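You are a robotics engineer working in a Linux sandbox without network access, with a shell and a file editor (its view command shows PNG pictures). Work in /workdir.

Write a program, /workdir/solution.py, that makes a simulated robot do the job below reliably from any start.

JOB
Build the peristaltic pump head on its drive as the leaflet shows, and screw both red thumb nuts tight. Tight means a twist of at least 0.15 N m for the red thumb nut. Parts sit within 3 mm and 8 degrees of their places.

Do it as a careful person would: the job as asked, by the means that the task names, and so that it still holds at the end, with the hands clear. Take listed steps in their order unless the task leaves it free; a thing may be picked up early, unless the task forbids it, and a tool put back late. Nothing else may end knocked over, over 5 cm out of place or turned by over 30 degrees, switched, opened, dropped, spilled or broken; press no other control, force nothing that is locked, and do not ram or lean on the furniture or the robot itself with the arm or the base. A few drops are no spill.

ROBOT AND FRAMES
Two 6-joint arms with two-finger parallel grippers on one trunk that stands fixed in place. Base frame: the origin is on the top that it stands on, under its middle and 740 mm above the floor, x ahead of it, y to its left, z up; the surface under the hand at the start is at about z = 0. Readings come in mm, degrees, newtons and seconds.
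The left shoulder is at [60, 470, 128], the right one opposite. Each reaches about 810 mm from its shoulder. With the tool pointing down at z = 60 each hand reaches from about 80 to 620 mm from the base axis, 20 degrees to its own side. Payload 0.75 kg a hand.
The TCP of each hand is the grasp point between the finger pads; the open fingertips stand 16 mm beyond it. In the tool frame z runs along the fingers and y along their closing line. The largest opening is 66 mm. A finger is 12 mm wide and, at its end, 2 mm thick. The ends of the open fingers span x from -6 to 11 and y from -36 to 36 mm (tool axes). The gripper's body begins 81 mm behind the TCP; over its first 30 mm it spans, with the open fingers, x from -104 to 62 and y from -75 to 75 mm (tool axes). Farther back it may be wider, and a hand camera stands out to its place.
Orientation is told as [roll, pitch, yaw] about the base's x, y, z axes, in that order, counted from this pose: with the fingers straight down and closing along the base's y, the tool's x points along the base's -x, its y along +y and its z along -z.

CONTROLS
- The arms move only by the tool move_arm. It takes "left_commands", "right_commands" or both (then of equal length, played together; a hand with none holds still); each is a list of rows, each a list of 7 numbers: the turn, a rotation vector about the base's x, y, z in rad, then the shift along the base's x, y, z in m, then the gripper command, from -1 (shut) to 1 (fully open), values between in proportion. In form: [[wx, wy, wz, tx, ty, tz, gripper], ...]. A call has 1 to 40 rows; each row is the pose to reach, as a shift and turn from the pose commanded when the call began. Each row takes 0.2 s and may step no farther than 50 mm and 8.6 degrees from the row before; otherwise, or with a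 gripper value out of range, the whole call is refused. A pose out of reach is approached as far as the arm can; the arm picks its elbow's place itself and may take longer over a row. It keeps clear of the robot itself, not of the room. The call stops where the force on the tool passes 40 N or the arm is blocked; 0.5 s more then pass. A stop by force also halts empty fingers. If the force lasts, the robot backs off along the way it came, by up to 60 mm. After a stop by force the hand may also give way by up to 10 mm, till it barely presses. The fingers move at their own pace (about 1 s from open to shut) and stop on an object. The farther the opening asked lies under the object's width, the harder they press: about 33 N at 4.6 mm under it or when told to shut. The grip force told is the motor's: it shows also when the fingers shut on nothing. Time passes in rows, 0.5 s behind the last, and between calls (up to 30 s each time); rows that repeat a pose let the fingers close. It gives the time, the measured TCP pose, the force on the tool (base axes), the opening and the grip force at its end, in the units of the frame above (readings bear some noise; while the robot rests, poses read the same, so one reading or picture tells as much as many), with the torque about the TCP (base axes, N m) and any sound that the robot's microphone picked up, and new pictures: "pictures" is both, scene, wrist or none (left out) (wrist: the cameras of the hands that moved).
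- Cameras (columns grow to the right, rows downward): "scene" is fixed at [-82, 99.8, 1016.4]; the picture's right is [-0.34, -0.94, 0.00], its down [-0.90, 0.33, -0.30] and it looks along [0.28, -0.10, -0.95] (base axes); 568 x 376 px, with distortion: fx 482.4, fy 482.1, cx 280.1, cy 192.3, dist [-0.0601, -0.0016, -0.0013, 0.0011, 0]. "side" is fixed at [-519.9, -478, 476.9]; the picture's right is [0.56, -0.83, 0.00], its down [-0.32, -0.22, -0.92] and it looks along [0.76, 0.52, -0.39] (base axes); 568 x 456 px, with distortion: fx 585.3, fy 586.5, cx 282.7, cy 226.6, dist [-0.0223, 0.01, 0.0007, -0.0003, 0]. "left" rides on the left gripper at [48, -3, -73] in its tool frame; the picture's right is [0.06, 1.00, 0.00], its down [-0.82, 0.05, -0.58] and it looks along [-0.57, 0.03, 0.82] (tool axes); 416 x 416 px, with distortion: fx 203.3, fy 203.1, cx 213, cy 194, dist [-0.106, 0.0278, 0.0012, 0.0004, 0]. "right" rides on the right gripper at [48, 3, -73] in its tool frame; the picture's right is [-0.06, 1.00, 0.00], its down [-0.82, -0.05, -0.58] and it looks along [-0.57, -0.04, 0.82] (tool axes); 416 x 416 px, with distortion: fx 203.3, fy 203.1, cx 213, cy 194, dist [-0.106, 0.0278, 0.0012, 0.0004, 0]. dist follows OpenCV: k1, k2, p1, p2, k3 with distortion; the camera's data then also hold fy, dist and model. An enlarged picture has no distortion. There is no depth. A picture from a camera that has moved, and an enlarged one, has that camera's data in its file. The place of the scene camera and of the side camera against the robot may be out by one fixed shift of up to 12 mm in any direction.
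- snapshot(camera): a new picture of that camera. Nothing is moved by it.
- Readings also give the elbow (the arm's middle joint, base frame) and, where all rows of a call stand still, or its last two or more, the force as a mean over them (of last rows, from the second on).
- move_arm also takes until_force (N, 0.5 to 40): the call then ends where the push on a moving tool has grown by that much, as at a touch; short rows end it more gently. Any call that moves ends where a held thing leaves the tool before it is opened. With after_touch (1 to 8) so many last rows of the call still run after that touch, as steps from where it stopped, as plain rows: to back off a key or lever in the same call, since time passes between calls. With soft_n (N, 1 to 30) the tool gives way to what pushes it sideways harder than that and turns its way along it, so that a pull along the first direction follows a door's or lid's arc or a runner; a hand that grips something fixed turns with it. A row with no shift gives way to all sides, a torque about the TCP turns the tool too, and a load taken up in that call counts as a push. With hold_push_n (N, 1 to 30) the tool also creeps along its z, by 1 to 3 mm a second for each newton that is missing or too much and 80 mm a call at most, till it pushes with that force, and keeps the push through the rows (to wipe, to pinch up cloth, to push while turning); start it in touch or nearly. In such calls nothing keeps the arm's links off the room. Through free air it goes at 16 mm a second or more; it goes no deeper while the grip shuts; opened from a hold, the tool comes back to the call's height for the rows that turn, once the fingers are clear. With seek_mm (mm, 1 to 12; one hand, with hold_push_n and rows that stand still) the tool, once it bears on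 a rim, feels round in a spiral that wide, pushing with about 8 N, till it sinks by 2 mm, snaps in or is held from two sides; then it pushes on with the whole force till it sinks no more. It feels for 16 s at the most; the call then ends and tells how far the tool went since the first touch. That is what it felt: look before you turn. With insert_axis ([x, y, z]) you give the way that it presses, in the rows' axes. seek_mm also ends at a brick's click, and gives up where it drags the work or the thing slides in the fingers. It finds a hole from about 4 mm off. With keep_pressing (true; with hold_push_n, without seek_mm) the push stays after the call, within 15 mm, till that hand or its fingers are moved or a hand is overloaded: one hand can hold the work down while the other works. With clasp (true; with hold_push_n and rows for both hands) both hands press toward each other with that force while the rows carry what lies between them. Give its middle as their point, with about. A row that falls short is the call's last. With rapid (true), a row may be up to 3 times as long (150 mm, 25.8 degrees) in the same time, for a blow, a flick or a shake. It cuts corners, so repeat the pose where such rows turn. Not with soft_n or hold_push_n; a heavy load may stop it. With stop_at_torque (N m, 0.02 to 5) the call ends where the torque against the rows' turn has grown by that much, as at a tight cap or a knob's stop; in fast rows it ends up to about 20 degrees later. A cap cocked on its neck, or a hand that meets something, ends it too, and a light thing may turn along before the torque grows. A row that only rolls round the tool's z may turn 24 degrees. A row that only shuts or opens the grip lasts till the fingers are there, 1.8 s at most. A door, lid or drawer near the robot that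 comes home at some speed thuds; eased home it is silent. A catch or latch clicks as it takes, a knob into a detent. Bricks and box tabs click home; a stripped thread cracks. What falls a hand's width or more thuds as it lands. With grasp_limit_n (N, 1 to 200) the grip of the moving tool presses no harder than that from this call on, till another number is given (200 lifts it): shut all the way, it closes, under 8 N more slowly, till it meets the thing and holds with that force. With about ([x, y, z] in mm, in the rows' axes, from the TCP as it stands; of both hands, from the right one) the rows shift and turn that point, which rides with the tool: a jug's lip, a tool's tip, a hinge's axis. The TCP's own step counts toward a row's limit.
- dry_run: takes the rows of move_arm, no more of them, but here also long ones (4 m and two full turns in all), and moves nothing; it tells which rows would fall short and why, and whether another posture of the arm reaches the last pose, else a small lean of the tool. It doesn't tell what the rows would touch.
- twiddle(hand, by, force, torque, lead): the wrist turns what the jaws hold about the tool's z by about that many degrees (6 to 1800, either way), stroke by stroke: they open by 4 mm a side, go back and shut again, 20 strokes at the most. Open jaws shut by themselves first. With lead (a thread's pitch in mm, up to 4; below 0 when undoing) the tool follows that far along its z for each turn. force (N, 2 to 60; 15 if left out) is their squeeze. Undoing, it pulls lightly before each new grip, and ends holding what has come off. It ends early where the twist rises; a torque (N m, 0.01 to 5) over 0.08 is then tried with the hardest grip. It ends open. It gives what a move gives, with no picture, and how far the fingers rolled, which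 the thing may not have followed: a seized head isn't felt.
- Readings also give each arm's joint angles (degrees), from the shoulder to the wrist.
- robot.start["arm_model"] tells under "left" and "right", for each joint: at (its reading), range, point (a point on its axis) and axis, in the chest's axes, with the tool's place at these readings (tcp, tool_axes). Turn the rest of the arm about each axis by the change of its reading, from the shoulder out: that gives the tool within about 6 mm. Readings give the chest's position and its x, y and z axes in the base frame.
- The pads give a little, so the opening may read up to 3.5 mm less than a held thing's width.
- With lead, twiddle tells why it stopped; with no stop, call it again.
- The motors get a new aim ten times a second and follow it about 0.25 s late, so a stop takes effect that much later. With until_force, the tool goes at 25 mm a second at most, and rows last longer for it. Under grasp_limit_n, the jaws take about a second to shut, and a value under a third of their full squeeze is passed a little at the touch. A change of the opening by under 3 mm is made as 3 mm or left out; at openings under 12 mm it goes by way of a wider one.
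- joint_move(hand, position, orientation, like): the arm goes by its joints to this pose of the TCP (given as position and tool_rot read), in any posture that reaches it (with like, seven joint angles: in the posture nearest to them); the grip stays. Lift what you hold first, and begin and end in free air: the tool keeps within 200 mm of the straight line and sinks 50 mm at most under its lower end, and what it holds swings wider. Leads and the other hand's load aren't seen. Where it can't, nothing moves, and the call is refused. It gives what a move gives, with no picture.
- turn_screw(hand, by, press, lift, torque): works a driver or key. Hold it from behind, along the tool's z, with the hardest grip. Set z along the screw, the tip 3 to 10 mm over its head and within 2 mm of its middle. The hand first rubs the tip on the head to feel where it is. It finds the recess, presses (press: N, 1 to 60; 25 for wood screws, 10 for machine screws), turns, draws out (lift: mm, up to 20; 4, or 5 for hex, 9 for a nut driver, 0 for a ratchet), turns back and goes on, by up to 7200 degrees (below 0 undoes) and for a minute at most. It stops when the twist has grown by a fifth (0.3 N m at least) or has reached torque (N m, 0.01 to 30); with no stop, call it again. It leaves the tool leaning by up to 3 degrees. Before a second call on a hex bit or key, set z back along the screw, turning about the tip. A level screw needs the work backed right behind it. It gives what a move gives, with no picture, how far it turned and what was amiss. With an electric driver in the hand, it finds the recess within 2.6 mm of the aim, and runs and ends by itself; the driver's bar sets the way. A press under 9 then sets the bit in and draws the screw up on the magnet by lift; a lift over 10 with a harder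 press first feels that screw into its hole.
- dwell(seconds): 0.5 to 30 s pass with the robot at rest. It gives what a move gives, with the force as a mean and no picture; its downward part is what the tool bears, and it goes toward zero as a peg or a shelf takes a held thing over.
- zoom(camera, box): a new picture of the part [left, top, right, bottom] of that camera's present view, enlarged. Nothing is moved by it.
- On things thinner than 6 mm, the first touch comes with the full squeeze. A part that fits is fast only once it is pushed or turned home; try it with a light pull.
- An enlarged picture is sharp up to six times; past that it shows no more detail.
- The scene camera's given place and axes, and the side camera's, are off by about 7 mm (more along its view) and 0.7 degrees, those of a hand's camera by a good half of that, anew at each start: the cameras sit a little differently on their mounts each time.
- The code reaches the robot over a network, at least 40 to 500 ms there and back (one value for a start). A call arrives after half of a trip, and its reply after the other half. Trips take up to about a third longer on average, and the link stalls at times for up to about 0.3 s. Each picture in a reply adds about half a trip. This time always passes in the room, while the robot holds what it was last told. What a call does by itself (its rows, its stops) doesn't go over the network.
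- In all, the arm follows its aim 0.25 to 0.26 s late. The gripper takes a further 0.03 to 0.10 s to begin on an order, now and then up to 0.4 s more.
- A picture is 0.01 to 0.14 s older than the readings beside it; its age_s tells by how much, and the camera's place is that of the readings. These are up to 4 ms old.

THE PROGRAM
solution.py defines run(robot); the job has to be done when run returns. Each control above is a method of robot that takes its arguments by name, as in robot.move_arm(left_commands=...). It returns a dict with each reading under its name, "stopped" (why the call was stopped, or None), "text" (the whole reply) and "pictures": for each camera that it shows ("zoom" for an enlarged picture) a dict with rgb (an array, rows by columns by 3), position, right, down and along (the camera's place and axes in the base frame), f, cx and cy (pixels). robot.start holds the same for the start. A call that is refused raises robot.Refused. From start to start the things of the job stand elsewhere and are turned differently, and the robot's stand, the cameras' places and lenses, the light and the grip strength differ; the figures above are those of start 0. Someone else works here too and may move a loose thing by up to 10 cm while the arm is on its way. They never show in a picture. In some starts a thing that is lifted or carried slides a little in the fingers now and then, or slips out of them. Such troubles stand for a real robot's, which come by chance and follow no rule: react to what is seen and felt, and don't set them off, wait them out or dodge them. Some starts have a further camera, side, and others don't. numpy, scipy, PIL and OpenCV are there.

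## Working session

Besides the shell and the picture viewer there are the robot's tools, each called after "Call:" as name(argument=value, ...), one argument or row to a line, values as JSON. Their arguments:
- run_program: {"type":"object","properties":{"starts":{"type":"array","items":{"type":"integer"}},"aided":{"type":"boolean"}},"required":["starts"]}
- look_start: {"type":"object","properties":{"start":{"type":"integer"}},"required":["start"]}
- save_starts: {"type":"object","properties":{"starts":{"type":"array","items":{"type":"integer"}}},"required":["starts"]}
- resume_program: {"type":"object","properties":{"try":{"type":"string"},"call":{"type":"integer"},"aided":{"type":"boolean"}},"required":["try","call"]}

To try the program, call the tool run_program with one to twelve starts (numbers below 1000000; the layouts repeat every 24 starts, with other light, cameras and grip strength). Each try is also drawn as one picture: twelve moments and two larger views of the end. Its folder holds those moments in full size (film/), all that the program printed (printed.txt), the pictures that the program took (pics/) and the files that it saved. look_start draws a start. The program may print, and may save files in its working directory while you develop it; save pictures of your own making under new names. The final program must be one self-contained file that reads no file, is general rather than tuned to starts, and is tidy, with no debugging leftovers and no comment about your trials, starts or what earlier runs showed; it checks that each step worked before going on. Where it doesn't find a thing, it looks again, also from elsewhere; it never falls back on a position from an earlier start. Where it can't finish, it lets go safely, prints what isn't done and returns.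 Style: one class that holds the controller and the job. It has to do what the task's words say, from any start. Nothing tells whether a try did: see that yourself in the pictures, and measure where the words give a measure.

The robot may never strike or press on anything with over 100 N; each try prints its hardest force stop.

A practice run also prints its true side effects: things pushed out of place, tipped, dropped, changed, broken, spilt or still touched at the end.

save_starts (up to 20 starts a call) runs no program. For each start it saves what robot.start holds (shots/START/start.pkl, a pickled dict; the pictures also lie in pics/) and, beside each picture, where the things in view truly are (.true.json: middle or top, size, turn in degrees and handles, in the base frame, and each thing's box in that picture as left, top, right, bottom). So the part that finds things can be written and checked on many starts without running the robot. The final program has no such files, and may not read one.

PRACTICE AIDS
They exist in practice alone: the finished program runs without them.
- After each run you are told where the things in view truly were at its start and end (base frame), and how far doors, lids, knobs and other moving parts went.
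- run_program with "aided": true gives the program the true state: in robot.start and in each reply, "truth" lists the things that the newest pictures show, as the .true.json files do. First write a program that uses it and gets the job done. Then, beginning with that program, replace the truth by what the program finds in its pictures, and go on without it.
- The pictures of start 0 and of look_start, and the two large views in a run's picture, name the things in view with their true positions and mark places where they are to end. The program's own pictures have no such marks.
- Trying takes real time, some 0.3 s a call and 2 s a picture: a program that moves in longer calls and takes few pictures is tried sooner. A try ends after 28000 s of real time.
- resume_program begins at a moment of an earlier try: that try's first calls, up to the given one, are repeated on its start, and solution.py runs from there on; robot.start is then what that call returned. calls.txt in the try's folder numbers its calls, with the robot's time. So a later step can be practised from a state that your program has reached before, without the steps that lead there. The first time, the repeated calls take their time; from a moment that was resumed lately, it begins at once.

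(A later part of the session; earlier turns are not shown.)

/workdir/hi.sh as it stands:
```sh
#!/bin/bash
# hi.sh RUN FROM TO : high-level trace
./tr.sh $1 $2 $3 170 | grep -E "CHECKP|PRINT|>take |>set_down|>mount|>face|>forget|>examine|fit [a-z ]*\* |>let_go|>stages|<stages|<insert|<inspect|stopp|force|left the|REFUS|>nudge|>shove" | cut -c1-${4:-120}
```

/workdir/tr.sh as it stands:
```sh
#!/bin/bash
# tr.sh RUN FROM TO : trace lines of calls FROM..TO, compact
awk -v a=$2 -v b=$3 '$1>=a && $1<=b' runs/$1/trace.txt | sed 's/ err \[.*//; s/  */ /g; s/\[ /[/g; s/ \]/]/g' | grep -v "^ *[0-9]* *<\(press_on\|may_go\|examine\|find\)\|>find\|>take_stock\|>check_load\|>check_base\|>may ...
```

```bash
cd /workdir && wc -l src/*.py && ./hi.sh 048_start352 150 225
```

```text
    15 src/0_head.py
   374 src/a_vision.py
   194 src/b_parts.py
   273 src/c_arms.py
   203 src/d_finding.py
   210 src/e_planning.py
   708 src/m_control.py
  1977 total
150 fit roller* 0.99/126 at [-4.3 -142.5 -0.8] yaw 0.2 tilt 0.4 d [1.1 -7.6 1.6 0.3 -0.2 0.]
152 >take roller[-4.3 -142.5 -0.8] .
153 >examine R roller[-4.3 -142.5 -0.8]
154 fit roller* 1.00/127 at [-4.3 -142.5 -0.5] yaw 0.2 tilt 0.3 d [-0.1 -0.1 0.3 0.2 -0.2 0.]
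156 >take roller[-4.3 -142.5 -0.5] .
157 >examine R roller[-4.3 -142.5 -0.5]
158 fit roller* 1.00/127 at [-4.5 -142.8 -0.7] yaw 0.2 tilt 0.3 d [-0.1 -0.3 -0.2 0.2 -0.2 -0.]
160 >take roller[-4.5 -142.8 -0.7] .
161 >examine R roller[-4.5 -142.8 -0.7]
162 fit roller* 1.00/127 at [-4.4 -142.7 -0.6] yaw 0.2 tilt 0.3 d [0.1 0.1 0.1 0.2 -0.2 -0.]
164 >take roller[-4.4 -142.7 -0.6] .
165 >examine R roller[-4.4 -142.7 -0.6]
166 fit roller* 0.99/126 at [-4.4 -142.5 -0.5] yaw 0.2 tilt 0.3 d [-0. 0.2 0.1 0.3 -0.2 -0.]
168 >take roller[-4.4 -142.5 -0.5] .
169 >examine R roller[-4.4 -142.5 -0.5]
170 fit roller* 1.00/127 at [-4.4 -142.3 -1.] yaw 0.2 tilt 0.3 d [0. 0.2 -0.5 0.3 -0.1 0.]
172 >take roller[-4.4 -142.3 -1.] .
173 >examine R roller[-4.4 -142.3 -1.]
174 fit roller* 1.00/127 at [-4.3 -142.6 -0.8] yaw 0.2 tilt 0.3 d [0.1 -0.3 0.2 0.2 -0.2 0.]
176 >take roller[-4.3 -142.6 -0.8] .
177 >examine R roller[-4.3 -142.6 -0.8]
178 fit roller* 1.00/127 at [-4.3 -142.3 -1.] yaw 0.2 tilt 0.3 d [-0. 0.4 -0.2 0.3 -0.2 0.]
180 >take roller[-4.3 -142.3 -1.] .
181 >examine R roller[-4.3 -142.3 -1.]
182 fit roller* 1.00/127 at [-4.1 -142.7 -1.] yaw 0.2 tilt 0.2 d [0.2 -0.4 0. 0.2 -0.1 -0.]
184 >take roller[-4.1 -142.7 -1.] .
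185 >examine R roller[-4.1 -142.7 -1.]
186 fit roller* 0.99/126 at [-4.3 -142.6 -1.1] yaw 0.1 tilt 0.2 d [-0.1 0.2 -0.1 0.1 -0.2 -0.]
188 >take roller[-4.3 -142.6 -1.1] .
189 >examine R roller[-4.3 -142.6 -1.1]
190 fit roller* 1.00/127 at [-4. -142.9 -1.1] yaw 0.1 tilt 0.2 d [0.3 -0.3 -0. 0. -0.2 -0.]
192 >take roller[-4. -142.9 -1.1] .
193 >examine R roller[-4. -142.9 -1.1]
194 fit roller* 1.00/127 at [-4.2 -142.5 -1.2] yaw 0.1 tilt 0.3 d [-0.2 0.3 -0.2 0.1 -0.3 -0.]
196 >take roller[-4.2 -142.5 -1.2] .
197 >examine R roller[-4.2 -142.5 -1.2]
198 fit roller* 1.00/127 at [-4.2 -142.7 -1.2] yaw 0.1 tilt 0.2 d [-0. -0.2 0.1 0. -0.2 -0.]
200 >take roller[-4.2 -142.7 -1.2] .
201 >examine R roller[-4.2 -142.7 -1.2]
202 fit roller* 1.00/127 at [-4.1 -142.8 -1.4] yaw 0.1 tilt 0.3 d [0.2 -0.1 -0.2 0.1 -0.3 -0.]
204 >take roller[-4.1 -142.8 -1.4] .
205 >examine R roller[-4.1 -142.8 -1.4]
206 fit roller* 1.00/127 at [-4. -142.7 -1.2] yaw 0.1 tilt 0.3 d [0.1 0.1 0.2 -0. -0.3 -0.]
208 >take roller[-4. -142.7 -1.2] .
209 mv 16 went [-6.3 2.9 -2.1] off [40.7 -43.1 44.7 -0.6 5.9 78.7] F [1.9 -3.3 4.6] w 24.8 j32 M0.23 w 5 (right hand): t
209 PRINT the right hand was stopped on its way 
209 >take roller[-4. -142.7 -1.2] .
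210 >examine R roller[-4. -142.7 -1.2]
211 fit roller* 1.00/127 at [-4.2 -142.6 -0.7] yaw 0.1 tilt 0.2 d [-0.2 0.1 0.5 0.1 -0.2 -0.]
213 >take roller[-4.2 -142.6 -0.7] .
214 >examine R roller[-4.2 -142.6 -0.7]
215 fit roller* 0.98/124 at [-4.1 -143. -1.1] yaw 0.1 tilt 0.2 d [0.1 -0.4 -0.4 -0.1 -0.1 -0.]
217 >take roller[-4.1 -143. -1.1] .
218 PRINT no free way for the left hand 
218 >take roller[-4.1 -143. -1.1] .
220 >examine R roller[-4.1 -143. -1.1]
221 fit roller* 0.98/124 at [-4.1 -141.5 0.] yaw 0.1 tilt 0.5 d [-0. 1.4 1.1 -0.1 0.5 0.]
```

```bash
cd /workdir && cat src/m_control.py
```

```text
# ---------------------------------------------------------------- the controller and the job

ORDER = ["rotor", "roller", "roller", "roller", "roller", "plate", "cassette", "nut", "nut"]
# Where each part goes: rollers and plate on the rotor, the others on the drive.
SEATS = {"rotor": [(0, 0, COLLAR)], "roller": [(*pin, ROTOR_DISC) for pin in PINS], "plate": [(0, 0, ROTOR_HUB)],
         "cassette": [(0, 0, DECK)], "nut": [(0, 0, COLLAR + ROTOR_HUB + 8), (*STUD, DECK + 26)]}
# The heights above its seat at which a part meets the pins or the shaft that it goes on, and its holes.
ENTRIES = {"rotor": (46.5, 23.0), "roller": (26.0,), "plate": (21.0, 6.5), "cassette": (36.5, 14.0)}
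HOLES = {"plate": PINS, "cassette": (STUD, *DOWELS)}
# Where a hand goes to look the table over: x, y to its own side, and the way that its camera faces.
LOOKOUTS = [(130, 280, -90), (170, 70, -90), (240, 100, 0), (200, 0, -45), (230, 260, 0), (120, 180, 170),
            (200, 150, 90), (60, 200, -130), (330, 330, 20), (0, 260, 150)]
TOPS = (SLAB, DECK, COLLAR + ROTOR_DISC, DECK + 26, COLLAR + ROTOR_HUB + 8)       # on which a part may fall
PITCH = 1.0                       # of the threads (mm)
TIGHT = 0.15                      # the least twist of a tight nut (N m)


def holes_of(part):
    """Where the mouths of a held part's holes are, in the tool's frame."""
    return carry(part.in_tool, [(*hole, 0.0) for hole in HOLES.get(part.kind, [(0, 0)])])


def places_of(base, seats):
    """Where seats on a base are, as places from which a part has no farther to go."""
    return [(0.0, base.pose @ seat) for seat in seats]


def entry_of(kind, seat):
    """The height above its seat at which a part first meets what it goes on."""
    return (STUD_TOP if seat[1, 3] else SHAFT_TOP) - seat[2, 3] if kind == "nut" else ENTRIES[kind][0]


def is_tight(twists):
    """Whether a nut that has borne these twists is tight: the nearer they are to the least, the more it takes."""
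    return any(np.sum(np.greater(twists, TIGHT + margin)) >= count
               for margin, count in ((0.08, 2), (0.05, 6), (0.03, 12), (0.01, 20)))


class PumpBuilder:
    def __init__(self, robot):
        self.robot = robot
        self.arms = [new_arm(name, robot.start) for name in ("right", "left")]
        self.mast = new_thing("mast", np.eye(4), 15.0)
        self.feet = [new_thing("arm foot", arm.guard.pose, 3.0) for arm in self.arms]
        self.drive = new_thing("drive", np.eye(4))
        self.things, self.mounted, self.last_seen = [self.mast, *self.feet], [], {}
        self.table = None           # a map of where the table is bare
        self.at_work = None         # the arm that isn't parked
        self.released = None        # a part that has left the hand and hasn't been looked for since
        self.phantoms = []          # places at which a part was looked for in vain
        self.done, self.bumps = 0, 0

    def others(self, *spared):
        return [thing for thing in self.things if not any(thing is one for one in spared)]

    def loose(self, *kinds):
        return [thing for thing in self.things if thing.loose and thing.kind in kinds]

    def wanted(self, colour):
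        return [kind for kind in COLOUR if COLOUR[kind] == colour and kind in ORDER[self.done:]]

    def is_mounted(self, kind, pose):
        """Whether a part seen at this pose is one that has been fitted already."""
        middle = carry(pose, SHAPES[kind].middle)
        return any(part.kind == kind and np.linalg.norm((middle_of(part) - middle)[:2]) < 9 for part in self.mounted)

    def note(self, kind, pose):
        part = new_thing(kind, pose, 5.0, True)
        part.strikes = 2 * sum(np.linalg.norm(middle_of(part) - place) < 20 for place in self.phantoms)
        self.things.append(part)

    def forget(self, part):
        self.things, self.last_seen[part.kind] = self.others(part), middle_of(part)

    def screens(self, *spared):
        return [(thing.shape, thing.pose, min(thing.doubt, 4.0) + 0.4) for thing in self.others(*spared)
                if thing.kind != "rest"]

    # -------- moving

    def heard(self, reply):
        for arm in self.arms:
            take_readings(arm, reply)
        return reply

    def steer(self, arm, stations, opening=None, hold=1, **options):
        """Take the joints through stations, the last of which is held for some rows more; tell why it stopped."""
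        if opening is not None:
            arm.asked = opening
        poses, aim, resting = commands(arm, stations)
        poses += poses[-1:] * hold
        stopped = None
        while len(poses) > 1 and not stopped:
            rows, poses = rows_of(poses[:37], arm.asked), poses[36:]
            stopped = self.heard(self.robot.move_arm(**{arm.name + "_commands": rows}, **options))["stopped"]
        most = give(arm, arm.joints)[1] + 0.005
        arm.lead = np.zeros(6) if stopped else np.clip(aim - 0.3 * resting - 0.7 * arm.joints, -most, most)
        if arm.load and not arm.asked and arm.opening < arm.load.width - 5:
            self.released = self.let_go(arm, 10.0)
            raise RuntimeError("the %s has slipped out of the hand" % self.released.kind)
        return stopped

    def slide(self, arm, goal, pace=10.0, **options):
        return self.steer(arm, joints_along(arm, glide(arm, true_pose(arm), goal, pace)), **options)

    def set_jaws(self, arm, opening):
        self.steer(arm, [arm.joints], opening, hold=0)

    def settle(self, arm, goal, slack, points=((0.0, 0.0, FINGERTIP),)):
        """Edge up to a pose till some points of the tool are within slack (mm) of their places, sideways."""
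        for _ in range(6):
            now = true_pose(arm)
            shifts, spin = carry(goal, points) - carry(now, points), gap(now, goal)[3:]
            aside = np.linalg.norm(shifts[:, :2], axis=1).max()
            if aside < slack and abs(shifts[0, 2]) < 2 and np.linalg.norm(spin) < 0.016:
                break
            if np.abs(shifts).max() > 5 or np.linalg.norm(spin) > 0.04:
                stopped = self.slide(arm, goal, 8.0)
            else:
                stopped = self.steer(arm, [trimmed(arm, np.append(shifts.mean(0), spin), np.mean(points, axis=0))])
            if stopped or (arm.force[2] > 16 and true_pose(arm)[2, 3] > goal[2, 3] + 1):
                break

    def press_on(self, arm, goal, force):
        """Move gently to a pose, unless something is in the way; tell by how much the hand stays above it."""
        above = true_pose(arm)[2, 3] - goal[2, 3]
        for _ in range(4):
            before, stopped = above, self.slide(arm, goal, 4.0, until_force=force)
            above = true_pose(arm)[2, 3] - goal[2, 3]
            if above < 1.2 or (stopped and before - above < 1.0):
                break
        return above

    def roll(self, arm, degrees, sink=0.0, **options):
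        """Turn the wrist to a roll; the hand may sink a little meanwhile, or rise beforehand."""
        joints = trimmed(arm, np.array([0, 0, -sink, 0, 0, 0]), np.zeros(3))
        first = [joints] * (4 if sink < 0 else bool(sink))
        return self.steer(arm, first + [rolled(arm, joints, degrees)], hold=0, **options)

    def may_go(self, arm, poses):
        """Whether the robot would follow these poses, which it doesn't where it might meet itself."""
        rows = rows_of(commands(arm, joints_along(arm, poses))[0], arm.asked)
        return not any(key.endswith("fall short") for key in self.robot.dry_run(**{arm.name + "_commands": rows}))

    def travel(self, arm, goal, opening=None):
        """Go to a pose through the open, once the other arm is out of the way."""
        if self.at_work and self.at_work is not arm:
            self.park(self.at_work)
        self.at_work = arm
        opening = arm.asked if arm.load or opening is None else opening
        path = route(arm, goal, max(opening, arm.opening), self.things)
        if path is None:
            raise RuntimeError("no free way for the %s hand" % arm.name)
        if self.steer(arm, joints_along(arm, path), opening, hold=2):
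            self.bumps += 1
            raise (RuntimeError if self.bumps < 4 else LookupError)("the %s hand was stopped on its way" % arm.name)

    def approach(self, arm, tool, stop, opening=None):
        """Travel to a stop short of a pose at which to take or put a part; bar that pose if the way fails."""
        arm.barred.append(tool)
        self.travel(arm, stop, opening)
        arm.barred.pop()

    def park(self, arm):
        self.travel(arm, tool_pose([200, 360 * arm.side, 300], -45 * arm.side), FULL_OPENING)
        self.at_work = None

    def go_over(self, arm, point, height, yaw):
        """Go, fingers down, to the free place nearest to the one above a point."""
        for pose in within_reach(arm, np.array([point[0], point[1], height], float), yaw):
            if room(arm, pose, FULL_OPENING, [*self.things, arm.guard], arm.load) > WIDE_BERTH:
                return self.travel(arm, pose, FULL_OPENING)
        raise RuntimeError("no free place to look from")

    def face(self, point, height):
        """Bring the nearer hand's camera to bear on a point, and give that arm."""
        arm = min(self.arms, key=lambda arm: np.linalg.norm(arm.shoulder - point))
        outward = unit((point - arm.shoulder) * [1, 1, 0])
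        yaw = np.degrees(np.arctan2(outward[1], outward[0]))
        self.go_over(arm, point - 0.3 * height * outward, point[2] + height, yaw)
        return arm

    # -------- looking

    def seen_by(self, arm, picture):
        view = view_of(picture)
        view.arm, view.joints, view.opening = arm, arm.joints, arm.opening
        placed(view)
        if arm.load:
            view.screens.append((arm.load.shape, view.tool @ arm.load.in_tool, 1.0))
        return view

    def look(self, arm):
        return self.seen_by(arm, self.robot.snapshot(camera=arm.name)["pictures"][arm.name])

    def zoom(self, arm, point, radius):
        """An enlarged picture of what lies within a radius of a point."""
        lens, size = arm.lens, arm.lens.rgb.shape[0]
        lens.pose = true_pose(arm) @ arm.mount
        ring = project(lens, point + radius * np.vstack([lens.pose[:3, :2].T, -lens.pose[:3, :2].T]))
        half = float(np.clip(np.ptp(ring, axis=0).max() / 2, size / 12, size / 2))
        x, y = np.clip((ring.min(0) + ring.max(0)) / 2, half, size - half).tolist()
        reply = self.robot.zoom(camera=arm.name, box=[x - half, y - half, x + half, y + half])
        return self.seen_by(arm, reply["pictures"]["zoom"])

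    def place_camera(self, arm):
        """Find out how the camera sits on the hand; tell whether that worked."""
        mount = camera_mount(arm, self.zoom(arm, carry(true_pose(arm), [0, 0, 8]), 50))
        if mount is not None:
            arm.mount = mount
        return mount is not None

    def sight_drive(self, arm, wide):
        """A sighting of the drive, if the arm's wide view shows its collar or what sits on that."""
        colour, height = ("blue", COLLAR + ROTOR_PIN / 2) if self.mounted else ("brass", COLLAR)
        for pixel in blobs(wide, colour, DECK)[:3]:
            fit = fit_drive(self.drive.kind, wide, pixel, height)
            if fit.share > LIKELY:
                view = self.zoom(arm, carry(fit.pose, [0, 14, DECK]), 105)
                fit = fit_shape(self.drive.shape, fit.pose, view, (3, 2, 1, 0.6), (3, 3, 4, 3, 3, 3))
                if fit.share > LIKELY:
                    return sighting(view, fit)
        return None

    def survey(self):
        """Look the table over with both hands, and learn from the drive how the arms differ from their readings."""
        for arm in self.arms:
            self.park(arm)
        views, sightings = [], []
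        for arm in self.arms:
            known, found = False, None
            for number, (x, y, yaw) in enumerate(LOOKOUTS):
                if number >= 2 and found:
                    break
                self.go_over(arm, (x, y * arm.side), 300, yaw * arm.side)
                known = known or self.place_camera(arm)
                views.append(self.look(arm))
                if number == 0:
                    arm.table = table_colour(views[-1])
                elif known:
                    found = self.sight_drive(arm, views[-1])
            if not found:
                raise RuntimeError("the %s hand doesn't find the drive" % arm.name)
            sightings.append(found)
            self.things = [*self.others(self.drive), self.drive]
            self.drive.pose = calibrate(self.arms, sightings)
            for height, yaw in ((215, -10), (190, -150)):
                self.go_over(arm, middle_of(self.drive), height, yaw * arm.side)
                view = self.zoom(arm, carry(self.drive.pose, [0, 14, DECK]), 105)
                fit = fit_near(self.drive.shape, self.drive.pose, view, (16, 8, 4, 2, 1, 0.6), (12, 12, 8, 4, 4, 5))
                if fit.share > LIKELY:
                    sightings.append(sighting(view, fit))
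                    self.drive.pose = calibrate(self.arms, sightings)
        self.map_table([placed(view) for view in views])

    def map_table(self, views):
        for view in views:
            self.refresh(self.mast, view, 6.0)
        for arm in self.arms:
            arm.guard.pose[:2, 3] = arm.shoulder[:2] + arm.errors[6:8]
        self.table = chart(views, "table", 0.0, self.screens())
        for kind, stencil, radius, least, doubt in (("leaflet", leaflet_stencil, 290, LIKELY, 10.0),
                                                    ("rest", rest_stencil, 112, SURE, 6.0)):
            agreement, pose = best_match(self.table, stencil, radius)
            if agreement > least:
                self.things.append(new_thing(kind, pose, doubt))
        self.take_stock(views)

    def refresh(self, thing, view, doubt):
        """Bring the place of a thing up to date, if a wide view shows it near where it was."""
        reach = thing.doubt + 6
        fit = fit_shape(thing.shape, thing.pose, view, (reach, reach / 2, 2.6, 2.0), (reach, reach, 1.5, 0.3, 0.3, 3),
                        self.screens(thing))
        if fit.share > LIKELY and fit.count > 20:
            thing.pose, thing.doubt = fit.pose, doubt
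        elif thing.kind in COLOUR and filled(view, thing.kind, thing.pose, "table") > 0.75:
            self.forget(thing)

    def take_stock(self, views, floor=0.0):
        """Note the loose parts that these views show on the table, or at a higher level, and that aren't known yet."""
        held = [arm.load for arm in self.arms if arm.load]
        if not any(thing.kind == "cassette" for thing in self.things + self.mounted + held):
            agreement, pose = best_match(chart(views, "dark", floor + 24, self.screens()), cassette_stencil, 100)
            if agreement > LIKELY:
                self.note("cassette", raised(pose, floor))
        for colour in filter(self.wanted, ("blue", "red", "light")):
            patches = [(view, pixel) for view in views for pixel in blobs(view, colour, floor)]
< truncated lines 288-409 >
...w in range(0, 360, 30)]
        return stages

    def way_for(self, part, seats):
        """The best way to take a part, straight to one of the seats or by way of the table; None if there is none."""
        way = best_transfer(self.arms, part, seats, self.others(part), part.kind == "nut")
        if way.cost > EASY:
            way = min(way, best_transfer(self.arms, part, self.stages(part, seats), self.others(part)),
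                      key=lambda way: way.cost)
        return way if way.cost < np.inf else None

    def fetch(self, kind, seats):
        """Take one step toward having a part of this kind in a hand."""
        part = self.find(kind)
        way = self.way_for(part, seats) if not part.doubt or tilt_of(part.pose) < 5 else None
        if way:
            self.take(part, way)
        elif part.doubt:
            arm = self.face(middle_of(part), 90)
            if self.examine(arm, part):
                self.review(arm, middle_of(part), part)
        else:
            part.strikes += 3

    def take(self, part, way):
        """Pick a part up, unless a close look shows that it has to be done otherwise."""
        arm, grip, part.pose = way.arm, way.grip, way.pose
        expected, kind = part.pose @ grip.tool, part.kind
        self.approach(arm, expected, backed_off(expected, STANDOFF), grip.opening)
        found = self.examine(arm, part)
        if not found:
            arm.barred.append(expected)
        self.review(arm, middle_of(part), part)
        tool = part.pose @ grip.tool
        change = gap(expected, tool)
        if not found or part.kind != kind or np.linalg.norm(change[:3]) > 18 or np.linalg.norm(change[3:]) > 0.25 \
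                or hold_cost(arm, part, part.pose, tool, grip.opening, self.others(part)) > max(way.cost, EASY):
            return
        if not self.may_go(arm, [backed_off(tool, length) for length in (24, 12, 0, -2)]):
            arm.barred.append(tool)
            return
        self.settle(arm, backed_off(tool, 24), 1.0)
        if self.press_on(arm, tool, 14) < 2.5:
            self.settle(arm, tool, 1.5)
            in_tool = inverse(true_pose(arm)) @ part.pose
            self.set_jaws(arm, 0.0)
            if abs(arm.opening + 1.5 - grip.width) < 3:
                in_tool[1, 3] -= carry(in_tool @ grip.tool, [0, 0, 10])[1]
                part.in_tool, part.width, part.opening = in_tool, grip.width, grip.opening
                for either in self.arms:
                    either.barred.clear()
                arm.load, part.arm, self.things = part, arm, self.others(part)
                self.slide(arm, raised(tool, STANDOFF if lowest(part.shape, part.pose) > DECK else 30))
                self.check_load(arm)
                return
            self.set_jaws(arm, grip.opening)
        arm.barred.append(tool)
        part.doubt, part.strikes = 3.0, part.strikes + 1
        self.slide(arm, backed_off(tool, STANDOFF))

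    def let_go(self, arm, lift=STANDOFF):
        part, arm.load = arm.load, None
        part.pose, part.doubt = true_pose(arm) @ part.in_tool, 2.0
        self.things.append(part)
        self.set_jaws(arm, part.opening)
        self.slide(arm, raised(true_pose(arm), lift), hold=2)
        return part

    def set_down(self, arm, seats=()):
        """Put the held part on the table, on its way to the seats; just above it, if the fingers would touch first."""
        part = arm.load
        stages = self.stages(part, seats)
        stages += [(100 + 10 * drop + min(cost, 40), raised(place, drop))
                   for cost, place in stages for drop in (5, 10, 20)]
        put = best_put(arm, part, part.in_tool, part.opening, stages, self.things)
        if put.cost == np.inf:
            raise LookupError("no place to set the %s down" % part.kind)
        goal = put.pose @ inverse(part.in_tool)
        self.approach(arm, goal, raised(goal, STANDOFF))
        self.check_load(arm)
        goal = put.pose @ inverse(part.in_tool)
        self.settle(arm, raised(goal, 12), 2.0)
        if self.press_on(arm, raised(goal, -12), 10) > 22:
            arm.barred.append(goal)
            self.slide(arm, raised(goal, STANDOFF))
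        else:
            self.let_go(arm)

    def line_up(self, arm, base, seat, height):
        """Hold the part at a height above its seat on the base, by sight; give the tool's pose for the seat."""
        part, goal = arm.load, None
        for _ in range(3):
            self.check_load(arm)
            self.check_base(arm, base)
            spin, step = yaw_of(inverse(base.pose @ seat) @ true_pose(arm) @ part.in_tool), SYMMETRY[part.kind]
            spin = spin if step < 90 else spin - wrap(spin, step)
            last, goal = goal, base.pose @ seat @ frame(about_z(spin)) @ inverse(part.in_tool)
            self.settle(arm, raised(goal, height), 0.6, holes_of(part))
            if last is not None and np.abs(carry(goal, holes_of(part)) - carry(last, holes_of(part))).max() < 1.0:
                break
        return goal

    def insert(self, arm, goal):
        """Lower the held part over its pins, lining it up before each entry; tell whether it went home."""
        entries = ENTRIES[arm.load.kind]
        for entry, following in zip(entries, [*entries[1:], -4.0]):
            self.settle(arm, raised(goal, entry + 3), 0.7, holes_of(arm.load))
            for height in (entry - 6, following + 3):
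                if self.press_on(arm, raised(goal, height), 18) > 3.0:
                    return False
        return True

    def seated(self, arm, part, seat, entry):
        """See where a part has come to rest after it was let go; tell whether that is its seat, or a nut's thread."""
        view = self.zoom(arm, carry(seat, part.shape.middle), part.shape.radius + 14)
        step, spin = SYMMETRY[part.kind], yaw_of(inverse(seat) @ part.pose)
        seat, screens = seat @ frame(about_z(spin - wrap(spin, step))), self.screens(part)
        fit = max((fit_shape(part.shape, raised(seat, height), view, (3, 2, 1, 0.6), (2, 2, 3, 2, 2, 3), screens)
                   for height in np.arange(0, entry + 6, 5)), key=merit)
        if fit.share < LIKELY:
            return False
        part.pose, part.doubt = fit.pose, 0.0
        miss = gap(seat, fit.pose)
        aside, above, tipped = (3.5, entry + 2.0, 0.15) if part.kind == "nut" and entry else (2.0, 2.0, 0.06)
        return np.linalg.norm(miss[:2]) < aside and miss[2] < above and np.linalg.norm(miss[3:5]) < tipped

    def start_nut(self, arm, goal, entry):
        """Set the held nut on its thread and give it a first turn; tell whether it went on."""
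        self.settle(arm, raised(goal, entry + 3), 0.6, holes_of(arm.load))
        if self.press_on(arm, raised(goal, entry - 6), 12) > 3.5:
            return False
        self.roll(arm, sweep(arm, arm.opening, self.others(self.drive, *self.mounted))[1], 1.0, stop_at_torque=0.2)
        return True

    def mount(self, arm, base, seats):
        """Put the held part on one of the seats, or else on the table."""
        part, places = arm.load, places_of(base, seats)
        put = best_put(arm, part, part.in_tool, part.opening, places, self.things)
        if put.cost < EASY and (part.kind != "nut" or (tilt_of(part.in_tool) > 174 and abs(part.in_tool[0, 3]) < 3.5)):
            seat = next(seat for seat, (_, place) in zip(seats, places) if place is put.place)
            goal, entry = put.pose @ inverse(part.in_tool), entry_of(part.kind, seat)
            self.approach(arm, goal, raised(goal, entry + 14))
            for _ in range(4):
                goal = self.line_up(arm, base, seat, entry + 4)
                if self.start_nut(arm, goal, entry) if part.kind == "nut" else self.insert(arm, goal):
                    self.released = self.let_go(arm, 12.0 if part.kind == "nut" else STANDOFF)
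                    return
                self.slide(arm, raised(goal, entry + 8), 6.0)
        self.set_down(arm, places)

    def inspect(self, arm, part, base, seats):
        """Tell whether the part that has left the hand is on one of the seats, looking from elsewhere if need be."""
        def aside(seat):
            return np.linalg.norm((base.pose @ seat - part.pose)[:2, 3])

        part.seat = min(seats, key=aside)
        for attempt in range(3 if aside(part.seat) < 25 else 0):
            if attempt == 2:
                self.go_over(arm, part.pose[:3, 3], SHAFT_TOP + 60, heading_of(true_pose(arm)) + 60)
            if attempt:
                self.check_base(arm, base)
            if self.seated(arm, part, base.pose @ part.seat, entry_of(part.kind, part.seat)):
                return True
        if part.doubt:
            self.forget(part)
        return False

    def accept(self, part):
        """Count a part as a piece of the drive from now on."""
        part.loose = False
        self.mounted.append(part)
        if "drive with " + part.kind in SHAPES:
            self.things, self.drive.kind = self.others(*self.mounted), "drive with " + part.kind
            self.drive.shape = SHAPES[self.drive.kind]

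    def fit_part(self, kind):
        """Fit one part of a kind, starting over after each setback."""
        base = self.mounted[0] if kind in ("roller", "plate") else self.drive
        taken = [tuple(part.seat[:3, 3]) for part in self.mounted if part.kind == kind]
        seats = [frame(None, offset) for offset in SEATS[kind] if offset not in taken]
        for _ in range(40):
            try:
                if self.released:
                    part = self.released
                    on_seat, self.released = self.inspect(self.at_work, part, base, seats), None
                    if on_seat:
                        return self.accept(part)
                elif self.at_work and self.at_work.load:
                    self.mount(self.at_work, base, seats)
                else:
                    self.fetch(kind, places_of(base, seats))
            except RuntimeError as setback:
                print(setback)
        raise LookupError("the %s doesn't go on" % kind)

    # -------- tightening the nuts

    def grip_nut(self, arm, nut, roll):
        """Turn the open hand back to a roll of its wrist, and take the nut anew where it is seen."""
        tips = true_pose(arm)[2, 3] - FINGERTIP - nut.pose[2, 3]
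        self.roll(arm, roll, min(tips - 7.0, -1.0), stop_at_torque=0.5)
        fit = fit_shape(nut.shape, nut.pose, self.zoom(arm, middle_of(nut), 26), (4, 2, 1, 0.6), (2, 2, 1, 0.5, 0.5, 3))
        if fit.share < LIKELY:
            raise RuntimeError("the nut isn't made out on its thread")
        nut.pose = frame(None, fit.pose[:3, 3])
        tool = tool_pose(nut.pose[:3, 3] + (FINGERTIP + 4.5) * UP, heading_of(true_pose(arm)))
        self.settle(arm, tool @ frame(None, (-1.2, 0, 0)), 0.9)
        self.set_jaws(arm, 0.0)
        if abs(arm.opening + 1.5 - nut.width) > 3:
            raise RuntimeError("the fingers have missed the nut")

    def stroke(self, arm, nut, last, level):
        """Turn the gripped nut on, by small steps near the level of its seat, till it is tight or the pads slip.

        Give the twists with which it has resisted.
        """
        resisted, step, width, anchor = [], 10.0, arm.opening, true_pose(arm)
        while roll_of(arm) < last - 4 and len(resisted) < 9 and not is_tight(resisted):
            start, long = roll_of(arm), step > 40
            if long:
                self.roll(arm, min(start + step, last), 1.0, stop_at_torque=0.2)
            else:
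                self.roll(arm, min(start + step, last))
            nut.pose[2, 3] = max(nut.pose[2, 3] - PITCH * (roll_of(arm) - start) / 360, level)
            twist = arm.twist - np.median(nut.idle)
            strayed = arm.opening < width - 1.1 or (not long and np.linalg.norm(gap(anchor, true_pose(arm))[:2]) > 2.4)
            if resisted or strayed or twist > 0.085:
                resisted.append(twist)
                step = 6.0
                if strayed or (len(resisted) > 2 and twist < 0.65 * max(resisted)):
                    break
            else:
                nut.idle.append(arm.twist)
                step, anchor = max(22.0, 360 * (nut.pose[2, 3] - level - 1.0) / PITCH), true_pose(arm)
        return resisted

    def run_down(self, arm, nut, level):
        """Screw a nut down stroke by stroke till it resists; give the twists with which it does."""
        low, high = sweep(arm, nut.opening, self.others(self.drive, *self.mounted))
        for _ in range(4 + int(15 * 360 / max(high - low, 40))):
            self.grip_nut(arm, nut, low)
            resisted = self.stroke(arm, nut, high, level)
            self.set_jaws(arm, nut.opening)
            if resisted:
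                return resisted
        raise RuntimeError("the nut turns without getting tight")

    def tighten(self, nut):
        """Screw a nut that sits on its thread tight, and see that it is down on its seat."""
        arm, twists, nut.idle = nut.arm, [], [0.04]
        for _ in range(20):
            try:
                self.slide(arm, raised(true_pose(arm), max(0.0, nut.pose[2, 3] + 40 - true_pose(arm)[2, 3])))
                above = next(within_reach(arm, nut.pose[:3, 3] + 42 * UP, heading_of(true_pose(arm))))
                self.travel(arm, above, nut.opening)
                self.check_base(arm, self.drive)
                if is_tight(twists) and self.seated(arm, nut, self.drive.pose @ nut.seat, 0.0):
                    return
                twists += self.run_down(arm, nut, carry(self.drive.pose, nut.seat[:3, 3])[2])
            except RuntimeError as setback:
                print(setback)
                if arm.opening > nut.width / 2:
                    self.set_jaws(arm, nut.opening)
        raise LookupError("a nut isn't known to be tight on its seat")

    # -------- the job

    def build(self):
        if self.table is None:
            self.survey()
        while self.done < len(ORDER):
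            self.fit_part(ORDER[self.done])
            if ORDER[self.done] == "nut":
                self.tighten(self.mounted[-1])
            self.done += 1
            self.things = self.others(*self.loose(*set(ORDER) - set(ORDER[self.done:])))

    def withdraw(self, arm):
        """Put down what the hand still holds, and take it away from the work."""
        if arm.load:
            self.set_down(arm)
        if not arm.load:
            self.park(arm)

    def work(self):
        """Do the job; whatever ends it, leave the hands empty and clear."""
        try:
            self.build()
        except Exception as trouble:
            print("Gave up: %s. Not done: %s." % (trouble, ", ".join(ORDER[self.done:])))
        for _ in range(3):
            try:
                if self.at_work:
                    self.withdraw(self.at_work)
            except Exception as trouble:
                print(trouble)


def run(robot):
    PumpBuilder(robot).work()
```

```bash
cd /workdir && sed -n 286,412p src/m_control.py
```

```text
        for colour in filter(self.wanted, ("blue", "red", "light")):
            patches = [(view, pixel) for view in views for pixel in blobs(view, colour, floor)]
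            for view, pixel in sorted(patches, key=lambda patch: rays(*patch)[0, 2]):
                place, screens = on_level(view, [pixel], floor + PATCHES[colour][0]), self.screens(*self.loose(*COLOUR))
                twins = [thing for thing in self.things if COLOUR.get(thing.kind) == colour
                         and np.linalg.norm(middle_of(thing) - place) < thing.shape.radius + 2 * thing.doubt]
                if not twins and floor_under(place[0], self.things) > floor - 4 \
                        and not screened(place, view.pose[:3, 3], screens + view.screens[2:])[0]:
                    fit = recognise(view, self.wanted(colour), pixel, screens, floor)
                    least = SURE if colour == "light" and floor else LIKELY
                    if fit and fit.share > least and not self.is_mounted(fit.kind, fit.pose):
                        self.note(fit.kind, fit.pose)

    def review(self, arm, point, *spared):
        """Bring what lies round a point up to date."""
        view = self.look(arm)
        for thing in self.others(*spared, *self.mounted):
            if thing.shape.edges and thing is not self.drive \
                    and distance(thing.shape.solids, carry(inverse(thing.pose), point)) < 70:
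                self.refresh(thing, view, 1.5)
        self.take_stock([view])

    def examine(self, arm, part):
        """Look at a loose part from close by and bring its pose up to date; forget it if it isn't there."""
        view = self.zoom(arm, middle_of(part), part.shape.radius + 14 + 3 * part.doubt)
        screens = [(thing.shape, thing.pose, 0.5) for thing in self.others(part) if not thing.loose]
        upright = tilt_of(part.pose) < 5
        guess = frame(about_z(yaw_of(part.pose)), part.pose[:3, 3]) if upright else part.pose
        spread = (8, 8, 4, 1.5, 1.5, 8) if upright else (8, 8, 4, 6, 6, 8)
        spins = (0, 6, -6) if part.kind == "cassette" else (0,)
        guesses = [frame(None, shift) @ guess @ frame(about_z(spin))
                   for shift in (2 + part.doubt) * AROUND for spin in spins]
        fit = best_fit(part.kind, guesses, view, 5 + 0.6 * part.doubt, spread, screens)
        kinds = self.wanted(COLOUR.get(part.kind))
        least = SURE if len(kinds) == 1 else 0.88
        if kinds and not (upright and fit.share > least and filled(view, part.kind, fit.pose) > 0.6):
            floor = floor_under(middle_of(part), self.things)
            near = [pixel for pixel in blobs(view, COLOUR[part.kind], floor)
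                    if np.linalg.norm(on_level(view, [pixel], middle_of(part)[2]) - middle_of(part)) < 35]
            other = recognise(view, kinds, near[0], screens, floor) if near else None
            if other and other.merit > merit(fit):
                fit, part.kind, part.shape = other, other.kind, SHAPES[other.kind]
        if part.kind == "nut":
            fit = either_way_up(fit, view, screens)
        if fit.share < LIKELY or self.is_mounted(part.kind, fit.pose):
            self.phantoms.append(middle_of(part))
            self.forget(part)
            return False
        part.pose, part.doubt = likewise(part, fit.pose), 0.0
        return True

    def find(self, kind):
        """The likeliest loose part of a kind; if none is known, the hands go looking for one."""
        def known():
            return [part for part in self.loose(kind) if part.strikes < 6]

        if not known() and kind in self.last_seen:
            self.take_stock([self.look(self.face(self.last_seen.pop(kind) * [1, 1, 0], 240))])
        for part in self.loose(*self.wanted(COLOUR.get(kind))):
            if not known() and part.doubt:
                self.examine(self.face(middle_of(part), 90), part)
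        for lookouts, height in ((LOOKOUTS[:2], 300), (LOOKOUTS[2:], 240)):
            for arm in sorted(self.arms, key=lambda arm: arm is not self.at_work):
                for x, y, yaw in lookouts:
                    if not known():
                        self.go_over(arm, (x, y * arm.side), height, yaw * arm.side)
                        self.take_stock([self.look(arm)])
        for height, thing in product((170, 250), self.others()):
            if not known() and (thing is self.drive or thing.kind == "rest"):
                view = self.zoom(self.face(middle_of(thing), height), middle_of(thing), 110)
                for floor in TOPS:
                    self.take_stock([view], floor)
        if not known():
            raise LookupError("no %s is to be seen that a hand can take" % kind)
        return min(known(), key=lambda part: (part.strikes // 2, part.pose[2, 3] < DECK / 2, tilt_of(part.pose) > 45,
                                              np.linalg.norm(middle_of(part) - middle_of(self.drive))))

    def check_load(self, arm):
        """See how the held part sits in the fingers."""
        part = arm.load
        view = self.zoom(arm, carry(true_pose(arm) @ part.in_tool, part.shape.middle), part.shape.radius + 10)
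        view.pose, view.screens = arm.mount, [(finger, np.eye(4), margin) for finger, _, margin in view.screens[:2]]
        fit = fit_held(part, view)
        if fit.share > LIKELY:
            part.in_tool = fit.pose

    def move_drive(self, pose):
        shift = pose @ inverse(self.drive.pose)
        for thing in [self.drive, *self.mounted]:
            thing.pose = shift @ thing.pose

    def check_base(self, arm, base):
        """See where the drive, with all that is on it, is from here; and the rotor, if that is the base."""
        view = self.zoom(arm, carry(self.drive.pose, [0, 14, DECK]), 90)
        fit = fit_near(self.drive.shape, self.drive.pose, view, (5, 2.5, 1, 0.6), (3, 3, 1.5, 0.6, 0.6, 2),
                       self.screens(self.drive))
        if fit.share < 0.42:
            arm = self.face(self.drive.pose[:3, 3], 270)
            seen = self.sight_drive(arm, self.look(arm))
            if seen:
                self.move_drive(true_pose(arm) @ seen.in_tool)
            raise RuntimeError("the drive had to be looked for anew")
        self.move_drive(fit.pose)
        if base is not self.drive:
            fit = fit_shape(base.shape, base.pose, self.zoom(arm, middle_of(base), 42), (2, 1, 0.6),
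                            (1, 1, 0.5, 0.5, 0.5, 2), self.screens(base))
            if fit.share > LIKELY and fit.count > 60:
                base.pose = fit.pose

    # -------- handling parts

    def stages(self, part, seats):
        """Places on the table for a part on its way to one of the seats, each with the cost of going on from there."""
        def costed(place, goals, square=False):
            way = best_transfer(self.arms, new_thing(part.kind, place), goals, self.others(part), square)
            return DETOUR + way.cost, place

        stages = [costed(lying_at(part.shape, about_z(yaw), spot), seats, part.kind == "nut")
                  for spot in free_spots(self.table, part.shape.radius, self.arms, self.others(part))
                  for yaw in range(0, SYMMETRY[part.kind], 30)]
        if part.kind in ("roller", "nut") and tilt_of(part.pose) > 45:
            on_side = turn([0, -np.pi / 2, 0])
            stages += [costed(lying_at(part.shape, about_z(yaw) @ on_side, place[:3, 3]), [(cost, place)])
                       for cost, place in stages[7:] for yaw in range(0, 360, 30)]
        return stages

    def way_for(self, part, seats):
```

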